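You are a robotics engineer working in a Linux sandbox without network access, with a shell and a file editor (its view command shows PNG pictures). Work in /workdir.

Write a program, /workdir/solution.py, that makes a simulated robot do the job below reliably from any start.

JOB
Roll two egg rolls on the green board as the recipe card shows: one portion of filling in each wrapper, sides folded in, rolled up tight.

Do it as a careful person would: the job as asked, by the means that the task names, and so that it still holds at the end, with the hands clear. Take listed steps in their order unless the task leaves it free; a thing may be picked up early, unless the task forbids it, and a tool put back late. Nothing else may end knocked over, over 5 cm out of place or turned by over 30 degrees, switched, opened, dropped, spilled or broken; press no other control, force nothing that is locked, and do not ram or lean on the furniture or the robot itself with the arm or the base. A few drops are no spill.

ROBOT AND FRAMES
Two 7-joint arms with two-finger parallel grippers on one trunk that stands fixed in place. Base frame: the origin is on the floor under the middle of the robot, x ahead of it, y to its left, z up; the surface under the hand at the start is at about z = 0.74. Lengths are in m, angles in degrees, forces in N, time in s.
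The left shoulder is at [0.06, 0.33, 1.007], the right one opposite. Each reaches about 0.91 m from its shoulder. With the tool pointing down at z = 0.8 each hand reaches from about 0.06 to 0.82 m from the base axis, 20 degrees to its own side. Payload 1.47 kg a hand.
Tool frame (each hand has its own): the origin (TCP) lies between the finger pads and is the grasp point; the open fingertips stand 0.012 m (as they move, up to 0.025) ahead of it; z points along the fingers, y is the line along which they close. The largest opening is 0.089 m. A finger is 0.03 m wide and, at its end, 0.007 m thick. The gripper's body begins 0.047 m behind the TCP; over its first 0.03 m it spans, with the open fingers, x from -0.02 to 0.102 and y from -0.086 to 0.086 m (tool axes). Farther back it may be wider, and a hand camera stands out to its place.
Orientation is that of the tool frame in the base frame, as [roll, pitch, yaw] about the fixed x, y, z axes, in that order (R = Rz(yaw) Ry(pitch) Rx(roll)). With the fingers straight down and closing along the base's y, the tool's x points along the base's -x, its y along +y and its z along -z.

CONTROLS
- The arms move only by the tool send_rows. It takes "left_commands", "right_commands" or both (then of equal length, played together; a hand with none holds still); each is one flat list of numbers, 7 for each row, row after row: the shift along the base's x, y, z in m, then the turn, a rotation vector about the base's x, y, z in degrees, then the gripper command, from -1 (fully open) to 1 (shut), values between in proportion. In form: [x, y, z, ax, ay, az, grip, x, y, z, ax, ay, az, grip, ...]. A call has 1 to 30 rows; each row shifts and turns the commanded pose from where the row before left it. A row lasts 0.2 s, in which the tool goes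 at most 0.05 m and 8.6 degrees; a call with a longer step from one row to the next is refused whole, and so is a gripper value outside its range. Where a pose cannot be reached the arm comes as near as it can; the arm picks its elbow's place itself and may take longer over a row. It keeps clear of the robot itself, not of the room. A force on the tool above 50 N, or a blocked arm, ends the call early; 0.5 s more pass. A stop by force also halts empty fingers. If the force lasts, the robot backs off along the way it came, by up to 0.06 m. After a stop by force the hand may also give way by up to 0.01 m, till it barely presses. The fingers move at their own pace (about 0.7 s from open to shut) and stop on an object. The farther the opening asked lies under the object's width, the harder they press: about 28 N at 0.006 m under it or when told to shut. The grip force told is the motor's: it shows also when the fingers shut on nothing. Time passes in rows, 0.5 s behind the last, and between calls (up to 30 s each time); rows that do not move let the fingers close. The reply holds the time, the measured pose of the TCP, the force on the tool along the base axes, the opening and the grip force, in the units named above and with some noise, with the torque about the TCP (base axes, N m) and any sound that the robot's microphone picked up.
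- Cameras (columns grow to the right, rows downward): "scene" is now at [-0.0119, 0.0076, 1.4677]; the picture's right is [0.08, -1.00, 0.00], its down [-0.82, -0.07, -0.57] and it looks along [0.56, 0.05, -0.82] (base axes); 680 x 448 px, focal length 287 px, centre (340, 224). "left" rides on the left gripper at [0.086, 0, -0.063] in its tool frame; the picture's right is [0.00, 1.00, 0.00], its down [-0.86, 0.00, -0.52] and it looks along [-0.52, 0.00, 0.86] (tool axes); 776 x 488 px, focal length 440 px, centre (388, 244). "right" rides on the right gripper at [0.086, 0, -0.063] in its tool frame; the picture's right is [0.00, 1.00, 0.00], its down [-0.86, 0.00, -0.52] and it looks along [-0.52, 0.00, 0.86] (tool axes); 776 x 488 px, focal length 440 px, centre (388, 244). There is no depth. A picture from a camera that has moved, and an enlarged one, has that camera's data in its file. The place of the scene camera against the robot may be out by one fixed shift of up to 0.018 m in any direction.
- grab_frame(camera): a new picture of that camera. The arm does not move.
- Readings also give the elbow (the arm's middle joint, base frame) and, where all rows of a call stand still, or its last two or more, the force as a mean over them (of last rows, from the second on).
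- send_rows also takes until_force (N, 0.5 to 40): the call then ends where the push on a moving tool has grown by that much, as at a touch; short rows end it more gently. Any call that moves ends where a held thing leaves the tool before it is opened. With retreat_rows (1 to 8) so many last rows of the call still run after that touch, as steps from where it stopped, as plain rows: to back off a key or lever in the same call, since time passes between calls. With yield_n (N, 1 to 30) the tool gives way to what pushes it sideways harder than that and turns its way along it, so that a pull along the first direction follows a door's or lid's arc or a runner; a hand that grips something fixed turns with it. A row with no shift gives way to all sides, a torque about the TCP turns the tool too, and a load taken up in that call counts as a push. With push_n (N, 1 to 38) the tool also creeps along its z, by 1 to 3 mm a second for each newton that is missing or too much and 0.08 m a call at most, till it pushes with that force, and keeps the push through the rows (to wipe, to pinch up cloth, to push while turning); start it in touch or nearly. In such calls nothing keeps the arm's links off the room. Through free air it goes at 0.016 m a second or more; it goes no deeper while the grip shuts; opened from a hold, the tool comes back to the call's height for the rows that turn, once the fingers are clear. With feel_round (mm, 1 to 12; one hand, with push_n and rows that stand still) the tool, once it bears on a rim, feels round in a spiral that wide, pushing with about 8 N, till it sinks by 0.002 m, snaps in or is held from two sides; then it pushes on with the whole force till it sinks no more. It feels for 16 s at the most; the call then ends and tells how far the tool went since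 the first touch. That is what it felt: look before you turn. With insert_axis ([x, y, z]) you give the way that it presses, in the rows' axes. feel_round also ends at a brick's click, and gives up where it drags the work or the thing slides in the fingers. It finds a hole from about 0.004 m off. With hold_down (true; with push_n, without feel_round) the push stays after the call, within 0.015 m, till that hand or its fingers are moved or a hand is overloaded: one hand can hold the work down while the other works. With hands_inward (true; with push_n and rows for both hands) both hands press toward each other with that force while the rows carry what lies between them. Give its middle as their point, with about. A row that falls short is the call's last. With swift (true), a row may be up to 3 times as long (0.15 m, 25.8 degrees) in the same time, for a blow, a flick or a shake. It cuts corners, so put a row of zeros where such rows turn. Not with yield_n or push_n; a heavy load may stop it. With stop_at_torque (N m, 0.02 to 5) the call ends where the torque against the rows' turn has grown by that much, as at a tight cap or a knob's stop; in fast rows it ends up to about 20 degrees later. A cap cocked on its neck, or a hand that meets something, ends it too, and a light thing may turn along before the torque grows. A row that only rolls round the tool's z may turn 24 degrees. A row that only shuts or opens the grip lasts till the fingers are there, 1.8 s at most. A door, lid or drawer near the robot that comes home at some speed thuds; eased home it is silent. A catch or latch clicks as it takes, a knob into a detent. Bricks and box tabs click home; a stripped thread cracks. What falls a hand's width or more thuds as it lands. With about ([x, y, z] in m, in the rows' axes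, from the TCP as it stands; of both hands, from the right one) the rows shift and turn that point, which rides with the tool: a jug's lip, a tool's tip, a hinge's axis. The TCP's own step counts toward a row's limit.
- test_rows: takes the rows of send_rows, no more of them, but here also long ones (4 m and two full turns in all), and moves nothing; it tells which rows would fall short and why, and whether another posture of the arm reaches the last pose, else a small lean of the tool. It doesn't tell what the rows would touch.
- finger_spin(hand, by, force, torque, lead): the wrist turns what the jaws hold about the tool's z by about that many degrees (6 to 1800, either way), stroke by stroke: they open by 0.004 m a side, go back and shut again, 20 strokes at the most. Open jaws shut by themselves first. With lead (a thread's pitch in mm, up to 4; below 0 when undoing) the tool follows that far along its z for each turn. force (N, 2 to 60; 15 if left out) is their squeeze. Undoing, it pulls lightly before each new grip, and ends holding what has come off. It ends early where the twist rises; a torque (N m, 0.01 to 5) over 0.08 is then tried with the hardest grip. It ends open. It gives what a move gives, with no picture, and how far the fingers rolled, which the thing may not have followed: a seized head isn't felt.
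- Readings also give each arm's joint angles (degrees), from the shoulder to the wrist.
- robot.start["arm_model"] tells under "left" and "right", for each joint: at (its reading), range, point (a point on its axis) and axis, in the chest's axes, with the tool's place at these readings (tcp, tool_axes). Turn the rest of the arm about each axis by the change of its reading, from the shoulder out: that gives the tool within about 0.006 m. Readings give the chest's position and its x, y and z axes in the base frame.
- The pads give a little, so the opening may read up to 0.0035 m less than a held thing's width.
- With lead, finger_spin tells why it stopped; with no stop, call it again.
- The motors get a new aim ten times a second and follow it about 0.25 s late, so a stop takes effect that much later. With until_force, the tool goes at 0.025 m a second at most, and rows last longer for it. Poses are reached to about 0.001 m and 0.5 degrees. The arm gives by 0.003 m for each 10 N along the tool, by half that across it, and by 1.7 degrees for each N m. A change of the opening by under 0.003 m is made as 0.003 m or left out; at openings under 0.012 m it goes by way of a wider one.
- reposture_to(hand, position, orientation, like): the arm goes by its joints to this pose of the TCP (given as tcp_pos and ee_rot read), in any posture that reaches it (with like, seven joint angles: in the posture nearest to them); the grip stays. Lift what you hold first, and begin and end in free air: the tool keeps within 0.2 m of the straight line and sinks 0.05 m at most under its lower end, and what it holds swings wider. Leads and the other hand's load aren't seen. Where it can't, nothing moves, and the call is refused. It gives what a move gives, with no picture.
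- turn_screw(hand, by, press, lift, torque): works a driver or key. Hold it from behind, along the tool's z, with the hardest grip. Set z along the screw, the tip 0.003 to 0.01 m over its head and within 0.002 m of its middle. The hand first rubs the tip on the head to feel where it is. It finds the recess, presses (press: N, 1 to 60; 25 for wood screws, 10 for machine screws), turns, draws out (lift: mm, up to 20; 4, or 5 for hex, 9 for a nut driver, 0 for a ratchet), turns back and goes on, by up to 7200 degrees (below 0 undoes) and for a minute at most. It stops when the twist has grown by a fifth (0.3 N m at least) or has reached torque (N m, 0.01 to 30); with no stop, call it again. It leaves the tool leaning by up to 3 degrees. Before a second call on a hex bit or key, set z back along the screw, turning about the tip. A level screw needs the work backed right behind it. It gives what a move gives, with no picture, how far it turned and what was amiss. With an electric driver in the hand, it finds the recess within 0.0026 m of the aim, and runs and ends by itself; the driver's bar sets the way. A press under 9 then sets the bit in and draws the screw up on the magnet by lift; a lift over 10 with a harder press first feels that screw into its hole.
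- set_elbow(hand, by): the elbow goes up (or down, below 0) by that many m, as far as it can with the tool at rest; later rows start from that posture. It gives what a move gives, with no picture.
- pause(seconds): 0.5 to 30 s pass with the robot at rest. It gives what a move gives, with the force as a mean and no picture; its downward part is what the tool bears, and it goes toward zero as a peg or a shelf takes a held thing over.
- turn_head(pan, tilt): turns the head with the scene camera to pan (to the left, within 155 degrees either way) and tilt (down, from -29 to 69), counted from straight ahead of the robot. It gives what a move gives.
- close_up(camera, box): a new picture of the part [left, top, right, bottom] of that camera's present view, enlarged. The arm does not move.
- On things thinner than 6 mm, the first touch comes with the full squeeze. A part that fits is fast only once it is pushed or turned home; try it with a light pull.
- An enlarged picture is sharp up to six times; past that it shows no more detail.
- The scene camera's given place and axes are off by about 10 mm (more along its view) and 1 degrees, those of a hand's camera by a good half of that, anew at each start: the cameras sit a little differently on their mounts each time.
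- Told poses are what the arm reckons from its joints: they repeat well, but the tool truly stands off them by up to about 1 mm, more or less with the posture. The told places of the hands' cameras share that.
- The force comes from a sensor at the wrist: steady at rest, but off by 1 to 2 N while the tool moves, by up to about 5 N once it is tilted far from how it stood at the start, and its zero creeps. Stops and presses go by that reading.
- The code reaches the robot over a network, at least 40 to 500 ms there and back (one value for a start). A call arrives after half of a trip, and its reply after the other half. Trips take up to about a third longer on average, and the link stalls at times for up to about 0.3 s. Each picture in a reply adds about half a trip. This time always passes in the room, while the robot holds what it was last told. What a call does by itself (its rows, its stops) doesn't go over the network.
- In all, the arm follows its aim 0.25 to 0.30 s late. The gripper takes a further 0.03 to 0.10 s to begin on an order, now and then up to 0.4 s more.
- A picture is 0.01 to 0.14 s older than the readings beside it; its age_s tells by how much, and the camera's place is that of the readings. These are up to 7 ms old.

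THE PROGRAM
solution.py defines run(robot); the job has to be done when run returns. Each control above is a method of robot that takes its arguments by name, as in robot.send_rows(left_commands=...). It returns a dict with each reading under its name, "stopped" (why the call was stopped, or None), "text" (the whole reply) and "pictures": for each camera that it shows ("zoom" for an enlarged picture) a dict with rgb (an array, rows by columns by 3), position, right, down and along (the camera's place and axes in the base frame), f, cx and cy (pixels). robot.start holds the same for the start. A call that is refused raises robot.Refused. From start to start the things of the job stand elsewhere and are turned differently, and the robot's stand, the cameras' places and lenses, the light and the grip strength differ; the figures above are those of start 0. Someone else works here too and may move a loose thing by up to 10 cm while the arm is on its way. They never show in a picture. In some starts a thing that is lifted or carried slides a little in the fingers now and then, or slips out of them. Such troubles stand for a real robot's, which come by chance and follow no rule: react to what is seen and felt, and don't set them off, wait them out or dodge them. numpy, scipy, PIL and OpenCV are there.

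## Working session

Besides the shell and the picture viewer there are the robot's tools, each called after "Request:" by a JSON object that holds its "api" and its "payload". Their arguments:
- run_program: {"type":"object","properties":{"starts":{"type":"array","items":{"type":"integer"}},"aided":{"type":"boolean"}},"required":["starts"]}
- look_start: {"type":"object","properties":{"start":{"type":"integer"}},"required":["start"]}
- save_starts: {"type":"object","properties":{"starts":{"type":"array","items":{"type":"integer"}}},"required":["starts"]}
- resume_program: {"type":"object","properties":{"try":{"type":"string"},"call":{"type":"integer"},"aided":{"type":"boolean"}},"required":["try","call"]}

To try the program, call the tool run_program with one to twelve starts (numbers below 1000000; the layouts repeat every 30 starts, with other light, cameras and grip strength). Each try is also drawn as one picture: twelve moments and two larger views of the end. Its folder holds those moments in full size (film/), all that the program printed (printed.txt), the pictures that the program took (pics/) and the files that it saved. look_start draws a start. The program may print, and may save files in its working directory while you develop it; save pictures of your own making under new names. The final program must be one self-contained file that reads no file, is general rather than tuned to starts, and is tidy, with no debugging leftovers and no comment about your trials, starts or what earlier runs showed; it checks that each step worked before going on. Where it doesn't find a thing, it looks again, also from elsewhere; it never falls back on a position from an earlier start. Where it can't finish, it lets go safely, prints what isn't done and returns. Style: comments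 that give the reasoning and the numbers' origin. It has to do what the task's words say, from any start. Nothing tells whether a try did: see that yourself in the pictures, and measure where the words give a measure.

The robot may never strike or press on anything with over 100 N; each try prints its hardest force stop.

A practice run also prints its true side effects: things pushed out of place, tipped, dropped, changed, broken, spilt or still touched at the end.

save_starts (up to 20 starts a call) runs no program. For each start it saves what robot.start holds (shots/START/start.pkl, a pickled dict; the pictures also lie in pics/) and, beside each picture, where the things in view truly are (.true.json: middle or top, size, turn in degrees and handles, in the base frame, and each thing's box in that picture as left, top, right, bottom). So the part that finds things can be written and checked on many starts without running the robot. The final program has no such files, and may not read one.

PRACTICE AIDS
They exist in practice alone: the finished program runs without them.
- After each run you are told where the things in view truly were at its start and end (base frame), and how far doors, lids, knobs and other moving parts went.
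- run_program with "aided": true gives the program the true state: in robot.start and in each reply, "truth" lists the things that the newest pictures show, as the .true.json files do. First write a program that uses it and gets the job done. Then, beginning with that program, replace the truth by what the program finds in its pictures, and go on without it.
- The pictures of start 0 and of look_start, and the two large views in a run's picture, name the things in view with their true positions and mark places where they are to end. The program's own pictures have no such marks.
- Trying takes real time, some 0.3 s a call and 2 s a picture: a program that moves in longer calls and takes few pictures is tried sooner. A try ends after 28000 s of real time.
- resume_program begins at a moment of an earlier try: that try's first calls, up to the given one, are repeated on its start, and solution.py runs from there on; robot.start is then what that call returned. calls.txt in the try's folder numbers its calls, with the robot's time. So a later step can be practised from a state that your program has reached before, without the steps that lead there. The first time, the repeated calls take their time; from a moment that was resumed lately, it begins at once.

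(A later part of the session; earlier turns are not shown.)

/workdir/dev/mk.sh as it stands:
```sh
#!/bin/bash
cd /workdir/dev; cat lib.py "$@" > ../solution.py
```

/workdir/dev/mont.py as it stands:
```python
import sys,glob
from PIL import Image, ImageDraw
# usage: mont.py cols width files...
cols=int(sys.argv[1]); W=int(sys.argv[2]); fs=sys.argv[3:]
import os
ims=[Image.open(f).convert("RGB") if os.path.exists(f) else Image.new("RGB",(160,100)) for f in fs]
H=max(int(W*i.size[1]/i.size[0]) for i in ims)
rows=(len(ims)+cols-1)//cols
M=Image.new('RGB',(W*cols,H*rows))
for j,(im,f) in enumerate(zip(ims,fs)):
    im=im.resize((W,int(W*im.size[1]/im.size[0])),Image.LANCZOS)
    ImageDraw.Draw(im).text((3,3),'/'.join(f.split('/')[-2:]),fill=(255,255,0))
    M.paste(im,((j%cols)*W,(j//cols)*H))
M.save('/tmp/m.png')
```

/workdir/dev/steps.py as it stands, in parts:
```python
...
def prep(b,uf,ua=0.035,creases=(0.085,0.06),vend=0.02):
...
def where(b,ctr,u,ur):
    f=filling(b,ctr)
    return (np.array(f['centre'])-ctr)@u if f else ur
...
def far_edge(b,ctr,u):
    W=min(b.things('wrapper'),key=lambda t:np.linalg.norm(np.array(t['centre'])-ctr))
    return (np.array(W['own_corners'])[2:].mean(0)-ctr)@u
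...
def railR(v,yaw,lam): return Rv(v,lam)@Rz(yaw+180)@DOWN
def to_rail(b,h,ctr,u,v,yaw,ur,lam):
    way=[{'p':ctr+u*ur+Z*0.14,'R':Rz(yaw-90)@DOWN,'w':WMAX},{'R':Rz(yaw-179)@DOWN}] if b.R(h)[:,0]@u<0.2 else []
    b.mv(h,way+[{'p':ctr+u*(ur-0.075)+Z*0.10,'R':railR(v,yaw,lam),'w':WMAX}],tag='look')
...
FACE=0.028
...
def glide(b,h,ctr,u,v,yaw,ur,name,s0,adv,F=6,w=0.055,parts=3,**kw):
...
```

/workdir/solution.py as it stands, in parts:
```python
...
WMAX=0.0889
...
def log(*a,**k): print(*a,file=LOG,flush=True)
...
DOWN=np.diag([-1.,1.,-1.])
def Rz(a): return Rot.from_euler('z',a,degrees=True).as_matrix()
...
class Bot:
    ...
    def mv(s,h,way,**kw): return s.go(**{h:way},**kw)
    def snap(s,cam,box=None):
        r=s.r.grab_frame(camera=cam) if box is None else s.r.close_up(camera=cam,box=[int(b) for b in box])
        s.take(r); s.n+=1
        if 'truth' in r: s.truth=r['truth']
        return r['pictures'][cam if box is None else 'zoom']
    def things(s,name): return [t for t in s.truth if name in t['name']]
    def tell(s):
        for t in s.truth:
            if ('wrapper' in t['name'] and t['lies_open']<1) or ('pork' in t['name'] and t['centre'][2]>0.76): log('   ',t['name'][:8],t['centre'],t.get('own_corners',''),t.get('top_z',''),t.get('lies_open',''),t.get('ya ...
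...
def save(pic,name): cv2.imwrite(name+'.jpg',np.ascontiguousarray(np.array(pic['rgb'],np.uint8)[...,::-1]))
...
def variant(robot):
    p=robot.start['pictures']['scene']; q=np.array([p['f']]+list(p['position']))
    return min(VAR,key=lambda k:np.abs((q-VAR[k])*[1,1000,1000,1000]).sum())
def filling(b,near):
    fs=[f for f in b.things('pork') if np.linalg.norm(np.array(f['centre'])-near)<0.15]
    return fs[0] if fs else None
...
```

View /tmp/m.png

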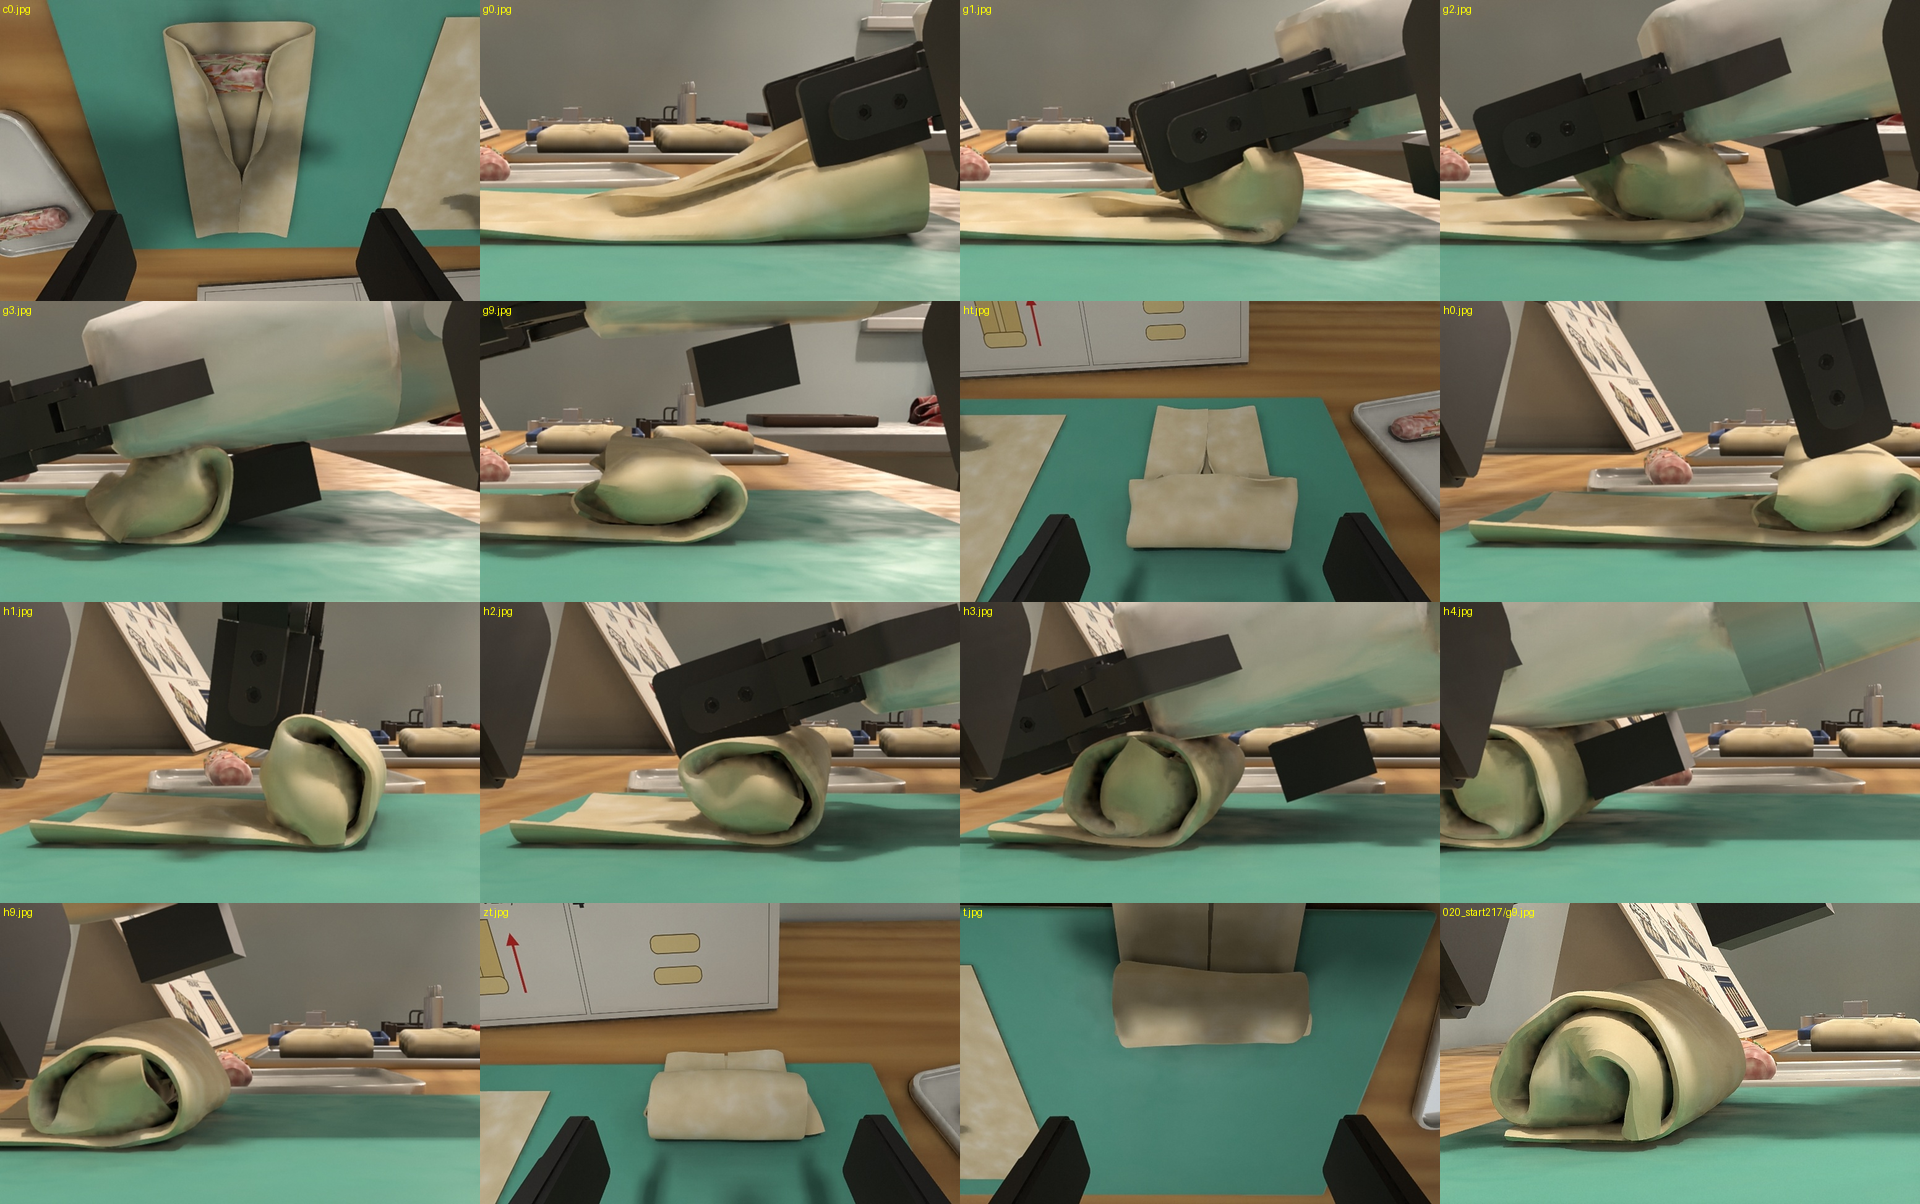

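```bash
cd /workdir/runs/023_start97; ls pics | head -30; cat pics/$(ls pics | grep json | tail -1) | head -30; for s in 37 247; do grep -E 'close|carry|down' ../023_start$s/log.txt | cut -c1-220 | head -6; done; grep -E 'close|carry' ../022_start37/log.txt ../022_start247/log.txt ../023_start97/log.txt| cut -c1-220
```

```text
000_left.json
000_left.png
000_right.json
000_right.png
000_scene.json
000_scene.png
016_right.json
016_right.png
025_right.json
025_right.png
045_right.json
045_right.png
053_left.json
053_left.png
054_zoom.json
054_zoom.png
056_zoom.json
056_zoom.png
059_zoom.json
059_zoom.png
061_zoom.json
061_zoom.png
064_zoom.json
064_zoom.png
066_right.json
066_right.png
071_zoom.json
071_zoom.png
074_zoom.json
074_zoom.png
{"position": [0.6362, -0.0138, 0.9338], "right": [0.0053, -1.0, 0.0044], "down": [-0.8556, -0.0023, 0.5178], "along": [-0.5177, -0.0065, -0.8556], "f": 440.3, "cx": 388.0, "cy": 244.0, "age_s": 0.024}2 [down] t=6.1 real=2 r p=[0.4997, -0.2685, 0.7723] rot=[179.9, 0.1, 101.8] F=[0.3, -0.3, 0.2] w=0.0452 g=0.1 T=[0.06, 0.02, 0.0]  
3 [close] t=7.9 real=2 r p=[0.499, -0.268, 0.7718] rot=[179.9, 0.1, 101.9] F=[-0.1, 0.0, -0.1] w=0.0269 g=1.2 T=[0.01, 0.0, 0.0]  
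4 [carry] t=10.1 real=2 r p=[0.4367, -0.1043, 0.8205] rot=[179.7, 0.2, 94.1] F=[0.3, -0.1, -0.1] w=0.0261 g=0.0 T=[0.01, 0.03, 0.0] stopped in row 8 (right hand): the held thing left the tool; the comma 
5 [carry] t=12.1 real=3 r p=[0.4006, -0.0095, 0.781] rot=[-179.9, 0.2, 89.4] F=[0.2, -0.1, -0.1] w=0.0261 g=0.1 T=[0.01, 0.02, 0.0]  
2 [down] t=6.1 real=3 r p=[0.5008, -0.2684, 0.7749] rot=[179.7, -0.2, 102.0] F=[1.2, 0.2, 5.4] w=0.0472 g=1.5 T=[0.03, -0.05, -0.02]  
3 [close] t=7.9 real=2 r p=[0.5011, -0.2685, 0.7744] rot=[179.7, -0.2, 101.9] F=[1.4, 0.1, 6.5] w=0.0284 g=0.7 T=[0.02, -0.02, -0.01]  
4 [carry] t=11.4 real=5 r p=[0.4306, -0.0094, 0.7794] rot=[-179.7, 0.0, 89.3] F=[0.0, -0.5, 1.6] w=0.026 g=0.0 T=[0.04, 0.01, -0.01]  
../022_start37/log.txt:3 [close] t=8.6 real=2 r p=[0.4987, -0.2682, 0.772] rot=[179.9, 0.0, 102.2] F=[0.1, 0.1, 0.3] w=0.0269 g=1.9 T=[-0.01, 0.02, 0.0]  
../022_start37/log.txt:4 [carry] t=12.3 real=6 r p=[0.3924, -0.0097, 0.7812] rot=[-179.9, 0.0, 89.1] F=[-0.1, 0.3, 0.4] w=0.0269 g=1.0 T=[0.01, 0.03, 0.0] stopped in row 13 (right hand): the held thing left the tool; the
../022_start37/log.txt:5 [carry] t=13.3 real=1 r p=[0.3924, -0.0097, 0.7813] rot=[-179.9, 0.0, 89.1] F=[-0.2, 0.2, 0.5] w=0.0269 g=0.9 T=[0.02, 0.01, 0.0]  
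../022_start247/log.txt:3 [close] t=7.9 real=2 r p=[0.4996, -0.2686, 0.7724] rot=[-179.9, -0.1, 102.0] F=[0.3, 0.0, 0.7] w=0.0268 g=1.0 T=[0.0, 0.02, -0.01]  
../022_start247/log.txt:4 [carry] t=11.4 real=5 r p=[0.4317, -0.0104, 0.7812] rot=[179.8, 0.1, 89.2] F=[0.1, -0.4, -0.3] w=0.0268 g=1.5 T=[0.07, 0.03, -0.01]  
../023_start97/log.txt:3 [close] t=7.3 real=2 r p=[0.4989, -0.2678, 0.7716] rot=[179.9, 0.2, 102.1] F=[0.0, 0.2, 0.3] w=0.0265 g=1.3 T=[-0.01, -0.03, 0.01]  
../023_start97/log.txt:4 [carry] t=10.5 real=5 r p=[0.4055, -0.0101, 0.7806] rot=[-179.8, -0.1, 89.2] F=[-0.1, 0.3, -0.4] w=0.0265 g=1.2 T=[-0.04, -0.01, 0.01]  
```

```bash
cd /workdir/dev; cat >> steps.py <<'EOF'

def place_filling(b,f,tp,yaw,h='right'):
    fp=np.array(f['centre'])
    for attempt in range(3):
        b.mv(h,[{'p':[fp[0],fp[1],0.86],'R':Rz(f['yaw'])@DOWN,'w':0.045}],tag='above'); b.snap(h)
        f=min(b.things('pork'),key=lambda t:np.linalg.norm(np.array(t['centre'])-fp)); fp=np.array(f['centre'])
        y=(f['yaw']+180)%180-180
        b.mv(h,[{'p':[fp[0],fp[1],0.82],'R':Rz(y)@DOWN,'w':0.045},{'p':[fp[0],fp[1],fp[2]+0.016],'step':0.02}],tag='down')
        b.mv(h,[{'w':0.034,'n':1},{'w':0.026,'n':2}],tag='close')
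        r=b.mv(h,[{'p':[fp[0],fp[1],0.80],'step':0.02},{'p':[tp[0],tp[1],0.80],'R':Rz(yaw-90)@DOWN},{'p':[tp[0],tp[1],0.781],'step':0.015}],tag='carry')
        b.mv(h,[{'w':0.045,'n':2},{'p':[tp[0],tp[1],0.87]}],tag='open'); b.snap('scene'); 
        fs=b.things('pork'); b.snap(h); fs+=b.things('pork')
        f=min(fs,key=lambda t:np.linalg.norm(np.array(t['centre'])-tp)); fp=np.array(f['centre'])
        if np.linalg.norm((fp-tp)[:2])<0.008: return
def overhead(b,h,ctr,u,v,yaw,ur,name):
    """camera straight above ur, looking down, hand in the rail family"""
    R=railR(v,yaw,-31); eye=ctr+u*ur+Z*0.21
    b.mv(h,{'p':eye-R@np.array([0.086,0,-0.063]),'R':R,'w':WMAX},tag='top'); pic=b.snap(h); save(pic,name); b.tell()
    import pickle; pickle.dump((pic,b.truth),open(name+'.pkl','wb'))
    return pic
EOF
cat > e18.py <<'EOF'
def run(robot):
    b=Bot(robot); k=variant(robot)
    df,w,F,a2,c={0:(.033,.065,9,.078,0.0),1:(.033,.065,12,.078,0.0),2:(.033,.055,9,.078,0.005),3:(.033,.065,9,.078,0.008),4:(.031,.065,9,.078,0.004),5:(.031,.055,12,.078,0.004),6:(.036,.065,9,.08,0.004),7:(.036,.055,12,.08,-0.004),8:(.033,.06,15,.078,0.004)}[k]
    uf=df-0.1075
    ctr,u,v,yaw,h=prep(b,uf,ua=0.04,creases=(0.085-uf,0.11,0.065),vend=0.016)
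    uf=where(b,ctr,u,uf)
    to_rail(b,h,ctr,u,v,yaw,uf+0.05,-72)
    glide(b,h,ctr,u,v,yaw,uf-0.002,'g',0.002,0.068,F=F,w=w,zc=0.026,zc1=0.031,r=0.014,parts=1)
    ur=where(b,ctr,u,uf+0.058)
    overhead(b,h,ctr,u,v,yaw,ur,'gt')
    if ur<uf+0.035: return
    f=filling(b,ctr); ctr=ctr+v*((np.array(f['centre'])-ctr)@v) if f else ctr
    glide(b,h,ctr,u,v,yaw,ur,'h',-FACE,a2,F=F,w=w,parts=1,zc=0.032)
    ur=where(b,ctr,u,ur+0.06)
    overhead(b,h,ctr,u,v,yaw,ur,'ht'); far=far_edge(b,ctr,u); log('   ur %.4f far %.4f'%(ur,far))
    f=filling(b,ctr); ctr=ctr+v*((np.array(f['centre'])-ctr)@v) if f else ctr
    glide(b,h,ctr,u,v,yaw,ur,'i',-FACE,min(0.09,far-ur+c),F=F,w=w,parts=2,zc=0.035)
    overhead(b,h,ctr,u,v,yaw,far,'it')
EOF
./mk.sh steps.py e18.py; python3 -c "import ast;ast.parse(open('../solution.py').read())"
```

```text
(no output)
```

Request:
{"api": "run_program", "payload": {"starts": [7,37,67,97,127,157,187,217,247], "aided": true}}

```text
start 7: the program ran to its end; ended at 159 s after 76 calls; force stops 0; side effects: none; picture: runs/024_start7/film.png
truly, at the start (base frame, m): square wrapper middle [0.482, 0.239, 0.753], its own corners [[0.375, 0.348, 0.753], [0.373, 0.133, 0.753], [0.588, 0.13, 0.753], [0.59, 0.345, 0.753]], 100% lying open; square wrapper middle [0.479, -0.011, 0.753], its own corners [[0.373, 0.098, 0.753], [0.371, -0.117, 0.753], [0.586, -0.12, 0.753], [0.588, 0.095, 0.753]], 100% lying open; pork filling portion middle [0.499, -0.268, 0.756], turned -78.0 degrees; pork filling portion middle [0.568, -0.253, 0.756], turned -78.0 degrees; square filling dish middle [0.534, -0.261, 0.746], turned -78.0 degrees; green rolling board middle [0.481, 0.114, 0.746], turned -91.0 degrees; mini egg roll middle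 [0.51, -0.51, 0.757], turned 0.0 degrees; mini egg roll middle [0.39, -0.51, 0.757], turned 0.0 degrees; mini egg roll middle [0.51, -0.562, 0.757], turned 0.0 degrees; recipe card middle [0.783, 0.137, 0.873], turned -86.0 degrees; mini egg roll middle [0.39, -0.562, 0.757], turned 0.0 degrees; small baking sheet middle [0.45, -0.588, 0.745], turned -90.0 degrees; mini egg roll middle [0.51, -0.614, 0.757], turned 0.0 degrees; mini egg roll middle [0.39, -0.614, 0.757], turned 0.0 degrees
truly, at the end (base frame, m): square wrapper middle [0.482, 0.239, 0.753], its own corners [[0.375, 0.348, 0.753], [0.373, 0.133, 0.753], [0.588, 0.13, 0.753], [0.59, 0.345, 0.753]], 100% lying open; square wrapper middle [0.612, -0.004, 0.756], its own corners [[0.637, 0.058, 0.757], [0.577, -0.017, 0.772], [0.68, -0.069, 0.743], [0.667, -0.059, 0.762]], 41% lying open; pork filling portion middle [0.649, 0.013, 0.758], turned -123.0 degrees; pork filling portion middle [0.568, -0.253, 0.756], turned -78.0 degrees; green rolling board middle [0.481, 0.114, 0.746], turned -91.0 degrees; recipe card middle [0.783, 0.137, 0.873], turned -86.0 degrees; square filling dish middle [0.534, -0.261, 0.746], turned -78.0 degrees

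start 37: the program ran to its end; ended at 154 s after 76 calls; force stops 0; side effects: none; picture: runs/024_start37/film.png
truly, at the start (base frame, m): square wrapper middle [0.482, 0.239, 0.753], its own corners [[0.375, 0.348, 0.753], [0.373, 0.133, 0.753], [0.588, 0.13, 0.753], [0.59, 0.345, 0.753]], 100% lying open; square wrapper middle [0.479, -0.011, 0.753], its own corners [[0.373, 0.098, 0.753], [0.371, -0.117, 0.753], [0.586, -0.12, 0.753], [0.588, 0.095, 0.753]], 100% lying open; pork filling portion middle [0.499, -0.268, 0.756], turned -78.0 degrees; pork filling portion middle [0.568, -0.253, 0.756], turned -78.0 degrees; green rolling board middle [0.481, 0.114, 0.746], turned -91.0 degrees; square filling dish middle [0.534, -0.261, 0.746], turned -78.0 degrees; recipe card middle [0.783, 0.137, 0.873], turned -86.0 degrees
truly, at the end (base frame, m): square wrapper middle [0.482, 0.239, 0.753], its own corners [[0.375, 0.348, 0.753], [0.373, 0.133, 0.753], [0.588, 0.13, 0.753], [0.59, 0.345, 0.753]], 100% lying open; square wrapper middle [0.583, -0.021, 0.772], its own corners [[0.597, -0.006, 0.772], [0.6, -0.095, 0.767], [0.592, -0.012, 0.755], [0.591, -0.013, 0.756]], 14% lying open; pork filling portion middle [0.568, -0.253, 0.756], turned -78.0 degrees; green rolling board middle [0.481, 0.114, 0.746], turned -91.0 degrees; square filling dish middle [0.534, -0.261, 0.746], turned -78.0 degrees; recipe card middle [0.783, 0.137, 0.873], turned -86.0 degrees

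start 67: the program ran to its end; ended at 160 s after 75 calls; force stops 0; side effects: none; picture: runs/024_start67/film.png
truly, at the start (base frame, m): square wrapper middle [0.482, 0.239, 0.753], its own corners [[0.375, 0.348, 0.753], [0.373, 0.133, 0.753], [0.588, 0.13, 0.753], [0.59, 0.345, 0.753]], 100% lying open; square wrapper middle [0.479, -0.011, 0.753], its own corners [[0.373, 0.098, 0.753], [0.371, -0.117, 0.753], [0.586, -0.12, 0.753], [0.588, 0.095, 0.753]], 100% lying open; pork filling portion middle [0.499, -0.268, 0.756], turned -78.0 degrees; pork filling portion middle [0.568, -0.253, 0.756], turned -78.0 degrees; square filling dish middle [0.534, -0.261, 0.746], turned -78.0 degrees; green rolling board middle [0.481, 0.114, 0.746], turned -91.0 degrees; mini egg roll middle [0.39, -0.51, 0.757], turned 0.0 degrees; recipe card middle [0.783, 0.137, 0.873], turned -86.0 degrees; mini egg roll middle [0.51, -0.51, 0.757], turned 0.0 degrees
truly, at the end (base frame, m): square wrapper middle [0.482, 0.239, 0.753], its own corners [[0.375, 0.348, 0.753], [0.373, 0.133, 0.753], [0.588, 0.13, 0.753], [0.59, 0.345, 0.753]], 100% lying open; square wrapper middle [0.578, -0.015, 0.771], its own corners [[0.586, 0.015, 0.783], [0.588, -0.072, 0.785], [0.59, -0.012, 0.755], [0.588, -0.017, 0.756]], 16% lying open; pork filling portion middle [0.568, -0.253, 0.756], turned -78.0 degrees; green rolling board middle [0.481, 0.114, 0.746], turned -91.0 degrees; recipe card middle [0.783, 0.137, 0.873], turned -86.0 degrees; square filling dish middle [0.534, -0.261, 0.746], turned -78.0 degrees

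start 97: the program ran to its end; ended at 135 s after 75 calls; force stops 0; side effects: none; picture: runs/024_start97/film.png
truly, at the start (base frame, m): square wrapper middle [0.482, 0.239, 0.753], its own corners [[0.375, 0.348, 0.753], [0.373, 0.133, 0.753], [0.588, 0.13, 0.753], [0.59, 0.345, 0.753]], 100% lying open; square wrapper middle [0.479, -0.011, 0.753], its own corners [[0.373, 0.098, 0.753], [0.371, -0.117, 0.753], [0.586, -0.12, 0.753], [0.588, 0.095, 0.753]], 100% lying open; pork filling portion middle [0.499, -0.268, 0.756], turned -78.0 degrees; pork filling portion middle [0.568, -0.253, 0.756], turned -78.0 degrees; green rolling board middle [0.481, 0.114, 0.746], turned -91.0 degrees; square filling dish middle [0.534, -0.261, 0.746], turned -78.0 degrees; mini egg roll middle [0.39, -0.51, 0.757], turned 0.0 degrees; mini egg roll middle [0.51, -0.51, 0.757], turned 0.0 degrees; recipe card middle [0.783, 0.137, 0.873], turned -86.0 degrees; mini egg roll middle [0.39, -0.562, 0.757], turned 0.0 degrees; mini egg roll middle [0.51, -0.562, 0.757], turned 0.0 degrees; small baking sheet middle [0.45, -0.588, 0.745], turned -90.0 degrees; mini egg roll middle [0.39, -0.614, 0.757], turned 0.0 degrees; mini egg roll middle [0.51, -0.614, 0.757], turned 0.0 degrees
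truly, at the end (base frame, m): square wrapper middle [0.482, 0.239, 0.753], its own corners [[0.375, 0.348, 0.753], [0.373, 0.133, 0.753], [0.588, 0.13, 0.753], [0.59, 0.345, 0.753]], 100% lying open; square wrapper middle [0.591, -0.016, 0.77], its own corners [[0.61, 0.02, 0.779], [0.612, -0.078, 0.768], [0.59, -0.022, 0.754], [0.589, -0.023, 0.755]], 15% lying open; pork filling portion middle [0.568, -0.253, 0.756], turned -78.0 degrees; green rolling board middle [0.481, 0.114, 0.746], turned -91.0 degrees; recipe card middle [0.783, 0.137, 0.873], turned -86.0 degrees; square filling dish middle [0.534, -0.261, 0.746], turned -78.0 degrees

start 127: the program ran to its end; ended at 142 s after 75 calls; force stops 0; side effects: none; picture: runs/024_start127/film.png
truly, at the start (base frame, m): square wrapper middle [0.482, 0.239, 0.753], its own corners [[0.375, 0.348, 0.753], [0.373, 0.133, 0.753], [0.588, 0.13, 0.753], [0.59, 0.345, 0.753]], 100% lying open; square wrapper middle [0.479, -0.011, 0.753], its own corners [[0.373, 0.098, 0.753], [0.371, -0.117, 0.753], [0.586, -0.12, 0.753], [0.588, 0.095, 0.753]], 100% lying open; pork filling portion middle [0.499, -0.268, 0.756], turned -78.0 degrees; pork filling portion middle [0.568, -0.253, 0.756], turned -78.0 degrees; square filling dish middle [0.534, -0.261, 0.746], turned -78.0 degrees; green rolling board middle [0.481, 0.114, 0.746], turned -91.0 degrees; mini egg roll middle [0.51, -0.51, 0.757], turned 0.0 degrees; mini egg roll middle [0.39, -0.51, 0.757], turned 0.0 degrees; mini egg roll middle [0.51, -0.562, 0.757], turned 0.0 degrees; mini egg roll middle [0.39, -0.562, 0.757], turned 0.0 degrees
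truly, at the end (base frame, m): square wrapper middle [0.482, 0.239, 0.753], its own corners [[0.375, 0.348, 0.753], [0.373, 0.133, 0.753], [0.588, 0.13, 0.753], [0.59, 0.345, 0.753]], 100% lying open; square wrapper middle [0.559, -0.018, 0.768], its own corners [[0.544, 0.015, 0.769], [0.517, -0.061, 0.782], [0.604, -0.041, 0.754], [0.607, -0.027, 0.764]], 21% lying open; pork filling portion middle [0.555, -0.016, 0.77], turned -109.0 degrees; pork filling portion middle [0.568, -0.253, 0.756], turned -78.0 degrees; green rolling board middle [0.481, 0.114, 0.746], turned -91.0 degrees; recipe card middle [0.783, 0.137, 0.873], turned -86.0 degrees; square filling dish middle [0.534, -0.261, 0.746], turned -78.0 degrees

start 157: the program ran to its end; ended at 148 s after 74 calls; force stops 0; side effects: none; picture: runs/024_start157/film.png
truly, at the start (base frame, m): square wrapper middle [0.482, 0.239, 0.753], its own corners [[0.375, 0.348, 0.753], [0.373, 0.133, 0.753], [0.588, 0.13, 0.753], [0.59, 0.345, 0.753]], 100% lying open; square wrapper middle [0.479, -0.011, 0.753], its own corners [[0.373, 0.098, 0.753], [0.371, -0.117, 0.753], [0.586, -0.12, 0.753], [0.588, 0.095, 0.753]], 100% lying open; pork filling portion middle [0.499, -0.268, 0.756], turned -78.0 degrees; pork filling portion middle [0.568, -0.253, 0.756], turned -78.0 degrees; green rolling board middle [0.481, 0.114, 0.746], turned -91.0 degrees; square filling dish middle [0.534, -0.261, 0.746], turned -78.0 degrees; recipe card middle [0.783, 0.137, 0.873], turned -86.0 degrees; mini egg roll middle [0.39, -0.51, 0.757], turned 0.0 degrees; mini egg roll middle [0.51, -0.51, 0.757], turned 0.0 degrees
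truly, at the end (base frame, m): square wrapper middle [0.482, 0.239, 0.753], its own corners [[0.375, 0.348, 0.753], [0.373, 0.133, 0.753], [0.588, 0.13, 0.753], [0.59, 0.345, 0.753]], 100% lying open; square wrapper middle [0.571, -0.014, 0.77], its own corners [[0.587, 0.013, 0.769], [0.576, -0.074, 0.787], [0.59, -0.016, 0.756], [0.589, -0.015, 0.758]], 14% lying open; pork filling portion middle [0.568, -0.253, 0.756], turned -78.0 degrees; green rolling board middle [0.481, 0.114, 0.746], turned -91.0 degrees; recipe card middle [0.783, 0.137, 0.873], turned -86.0 degrees; square filling dish middle [0.534, -0.261, 0.746], turned -78.0 degrees

start 187: the program ran to its end; ended at 140 s after 76 calls; force stops 0; side effects: none; picture: runs/024_start187/film.png
truly, at the start (base frame, m): square wrapper middle [0.482, 0.239, 0.753], its own corners [[0.375, 0.348, 0.753], [0.373, 0.133, 0.753], [0.588, 0.13, 0.753], [0.59, 0.345, 0.753]], 100% lying open; square wrapper middle [0.479, -0.011, 0.753], its own corners [[0.373, 0.098, 0.753], [0.371, -0.117, 0.753], [0.586, -0.12, 0.753], [0.588, 0.095, 0.753]], 100% lying open; pork filling portion middle [0.499, -0.268, 0.756], turned -78.0 degrees; pork filling portion middle [0.568, -0.253, 0.756], turned -78.0 degrees; square filling dish middle [0.534, -0.261, 0.746], turned -78.0 degrees; green rolling board middle [0.481, 0.114, 0.746], turned -91.0 degrees; mini egg roll middle [0.51, -0.51, 0.757], turned 0.0 degrees; mini egg roll middle [0.39, -0.51, 0.757], turned 0.0 degrees; recipe card middle [0.783, 0.137, 0.873], turned -86.0 degrees; mini egg roll middle [0.51, -0.562, 0.757], turned 0.0 degrees; mini egg roll middle [0.39, -0.562, 0.757], turned 0.0 degrees; small baking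 sheet middle [0.45, -0.588, 0.745], turned -90.0 degrees
truly, at the end (base frame, m): square wrapper middle [0.482, 0.239, 0.753], its own corners [[0.375, 0.348, 0.753], [0.373, 0.133, 0.753], [0.588, 0.13, 0.753], [0.59, 0.345, 0.753]], 100% lying open; square wrapper middle [0.587, -0.016, 0.771], its own corners [[0.607, 0.01, 0.782], [0.598, -0.053, 0.764], [0.594, -0.016, 0.754], [0.593, -0.013, 0.754]], 13% lying open; pork filling portion middle [0.568, -0.253, 0.756], turned -78.0 degrees; green rolling board middle [0.481, 0.114, 0.746], turned -91.0 degrees; square filling dish middle [0.534, -0.261, 0.746], turned -78.0 degrees; recipe card middle [0.783, 0.137, 0.873], turned -86.0 degrees

start 217: the program ran to its end; ended at 140 s after 75 calls; force stops 0; side effects: none; picture: runs/024_start217/film.png
truly, at the start (base frame, m): square wrapper middle [0.482, 0.239, 0.753], its own corners [[0.375, 0.348, 0.753], [0.373, 0.133, 0.753], [0.588, 0.13, 0.753], [0.59, 0.345, 0.753]], 100% lying open; square wrapper middle [0.479, -0.011, 0.753], its own corners [[0.373, 0.098, 0.753], [0.371, -0.117, 0.753], [0.586, -0.12, 0.753], [0.588, 0.095, 0.753]], 100% lying open; pork filling portion middle [0.499, -0.268, 0.756], turned -78.0 degrees; pork filling portion middle [0.568, -0.253, 0.756], turned -78.0 degrees; green rolling board middle [0.481, 0.114, 0.746], turned -91.0 degrees; square filling dish middle [0.534, -0.261, 0.746], turned -78.0 degrees; recipe card middle [0.783, 0.137, 0.873], turned -86.0 degrees; mini egg roll middle [0.39, -0.51, 0.757], turned 0.0 degrees; mini egg roll middle [0.51, -0.51, 0.757], turned 0.0 degrees
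truly, at the end (base frame, m): square wrapper middle [0.482, 0.239, 0.753], its own corners [[0.375, 0.348, 0.753], [0.373, 0.133, 0.753], [0.588, 0.13, 0.753], [0.59, 0.345, 0.753]], 100% lying open; square wrapper middle [0.528, -0.018, 0.768], its own corners [[0.522, 0.011, 0.781], [0.502, -0.05, 0.771], [0.582, -0.029, 0.754], [0.581, -0.026, 0.758]], 22% lying open; pork filling portion middle [0.568, -0.253, 0.756], turned -78.0 degrees; green rolling board middle [0.481, 0.114, 0.746], turned -91.0 degrees; square filling dish middle [0.534, -0.261, 0.746], turned -78.0 degrees; recipe card middle [0.783, 0.137, 0.873], turned -86.0 degrees

start 247: the program ran to its end; ended at 164 s after 78 calls; force stops 0; side effects: none; picture: runs/024_start247/film.png
truly, at the start (base frame, m): square wrapper middle [0.482, 0.239, 0.753], its own corners [[0.375, 0.348, 0.753], [0.373, 0.133, 0.753], [0.588, 0.13, 0.753], [0.59, 0.345, 0.753]], 100% lying open; square wrapper middle [0.479, -0.011, 0.753], its own corners [[0.373, 0.098, 0.753], [0.371, -0.117, 0.753], [0.586, -0.12, 0.753], [0.588, 0.095, 0.753]], 100% lying open; pork filling portion middle [0.499, -0.268, 0.756], turned -78.0 degrees; pork filling portion middle [0.568, -0.253, 0.756], turned -78.0 degrees; green rolling board middle [0.481, 0.114, 0.746], turned -91.0 degrees; square filling dish middle [0.534, -0.261, 0.746], turned -78.0 degrees; recipe card middle [0.783, 0.137, 0.873], turned -86.0 degrees
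truly, at the end (base frame, m): square wrapper middle [0.482, 0.239, 0.753], its own corners [[0.376, 0.348, 0.753], [0.374, 0.133, 0.753], [0.589, 0.131, 0.753], [0.591, 0.346, 0.753]], 100% lying open; square wrapper middle [0.626, -0.011, 0.763], its own corners [[0.612, 0.031, 0.756], [0.605, -0.078, 0.771], [0.686, -0.003, 0.743], [0.676, -0.017, 0.744]], 23% lying open; pork filling portion middle [0.568, -0.253, 0.756], turned -78.0 degrees; green rolling board middle [0.482, 0.114, 0.746], turned -90.0 degrees; recipe card middle [0.783, 0.137, 0.873], turned -86.0 degrees; square filling dish middle [0.534, -0.261, 0.746], turned -78.0 degrees
```

```bash
cd /workdir/runs; fs=""; for s in 7 37 67 97 127 157 187 217 247; do for n in g1 g9 h1 h9 i1 i2 i9 it; do fs="$fs 024_start$s/$n.jpg"; done; done; python3 ../dev/mont.py 8 250 $fs; for s in 7 37 67 97 127 157 187 217 247; do echo == $s; grep -E 'pork|ur 0|dz' 024_start$s/log.txt | tail -n +4 | awk '/pork/{printf "%s%s/%s ",$3,$(NF-1),$NF} /ur 0/{printf "| %s %s | ",$2,$4} /dz/{printf "<%s> ",$2}' | sed 's/\[0\.//g'; echo; done
```

```text
== 7
<-0.0001> 406,-91.0/1 486,-90.0/76 494,-102.0/81 474,-88.0/0 <-0.0131> 475,-88.0/2 545,-94.0/157 532,-101.0/122 532,-101.0/122 | 0.0521 0.1824 | <-0.0044> 533,-100.0/126 544,-101.0/169 
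== 37
<-0.0012> 408,-89.0/2 461,-93.0/179 462,-94.0/172 462,-94.0/172 <-0.0056> 464,-94.0/180 533,-94.0/45 525,-95.0/5 525,-95.0/5 | 0.0457 0.1100 | <-0.0048> 527,-95.0/11 547,-93.0/69 585,-94.0/160 583,-96.0/142 583,-96.0/142 
== 67
<-0.0004> 407,-87.0/1 459,-84.0/139 458,-82.0/144 458,-82.0/144 <-0.0031> 459,-82.0/140 526,-85.0/61 519,-88.0/29 519,-88.0/29 | 0.0395 0.1070 | <-0.0027> 519,-88.0/29 537,-89.0/80 579,-89.0/174 574,-92.0/162 574,-92.0/162 
== 97
<-0.0004> 406,-91.0/1 463,-91.0/153 463,-88.0/161 463,-88.0/161 <-0.0048> 464,-88.0/158 533,-89.0/56 523,-88.0/16 523,-88.0/16 | 0.0435 0.1081 | <-0.0041> 524,-88.0/19 544,-89.0/74 59,-90.0/173 59,-92.0/179 59,-92.0/179 
== 127
<0.0> 404,-91.0/2 462,-91.0/156 46,-91.0/169 46,-91.0/169 <-0.0037> 461,-91.0/166 535,-91.0/39 523,-93.0/15 523,-93.0/15 | 0.0436 0.1146 | <-0.0022> 524,-93.0/11 541,-94.0/41 569,-106.0/28 555,-109.0/23 555,-109.0/23 
== 157
<-0.0007> 405,-88.0/2 459,-85.0/141 452,-84.0/166 452,-84.0/166 <-0.0048> 453,-84.0/165 522,-90.0/53 517,-89.0/30 517,-89.0/30 | 0.0375 0.1076 | <-0.0053> 519,-89.0/34 542,-88.0/104 59,-91.0/138 579,-94.0/174 572,-96.0/161 
== 187
<0.0001> 409,-92.0/1 459,-90.0/152 461,-91.0/157 461,-91.0/157 <-0.0036> 462,-91.0/162 534,-92.0/17 524,-92.0/28 524,-92.0/28 | 0.0446 0.1105 | <-0.0035> 525,-92.0/24 545,-91.0/33 593,-92.0/133 59,-94.0/115 59,-94.0/115 
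== 217
<-0.0002> 409,-93.0/2 459,-95.0/156 451,-95.0/125 451,-95.0/125 <-0.0036> 452,-95.0/132 524,-95.0/25 518,-96.0/3 518,-97.0/3 | 0.0386 0.1051 | <-0.0054> 519,-97.0/4 537,-97.0/58 569,-99.0/142 521,-103.0/31 521,-103.0/31 
== 247
<-0.0005> 409,-88.0/3 482,-90.0/80 465,-87.0/0 465,-87.0/0 <-0.0069> 467,-88.0/6 53,-92.0/125 524,-89.0/96 524,-89.0/96 | 0.0446 0.1995 | <-0.0071> 527,-89.0/103 552,-87.0/157 615,-90.0/1 618,-89.0/2 618,-89.0/2 
```

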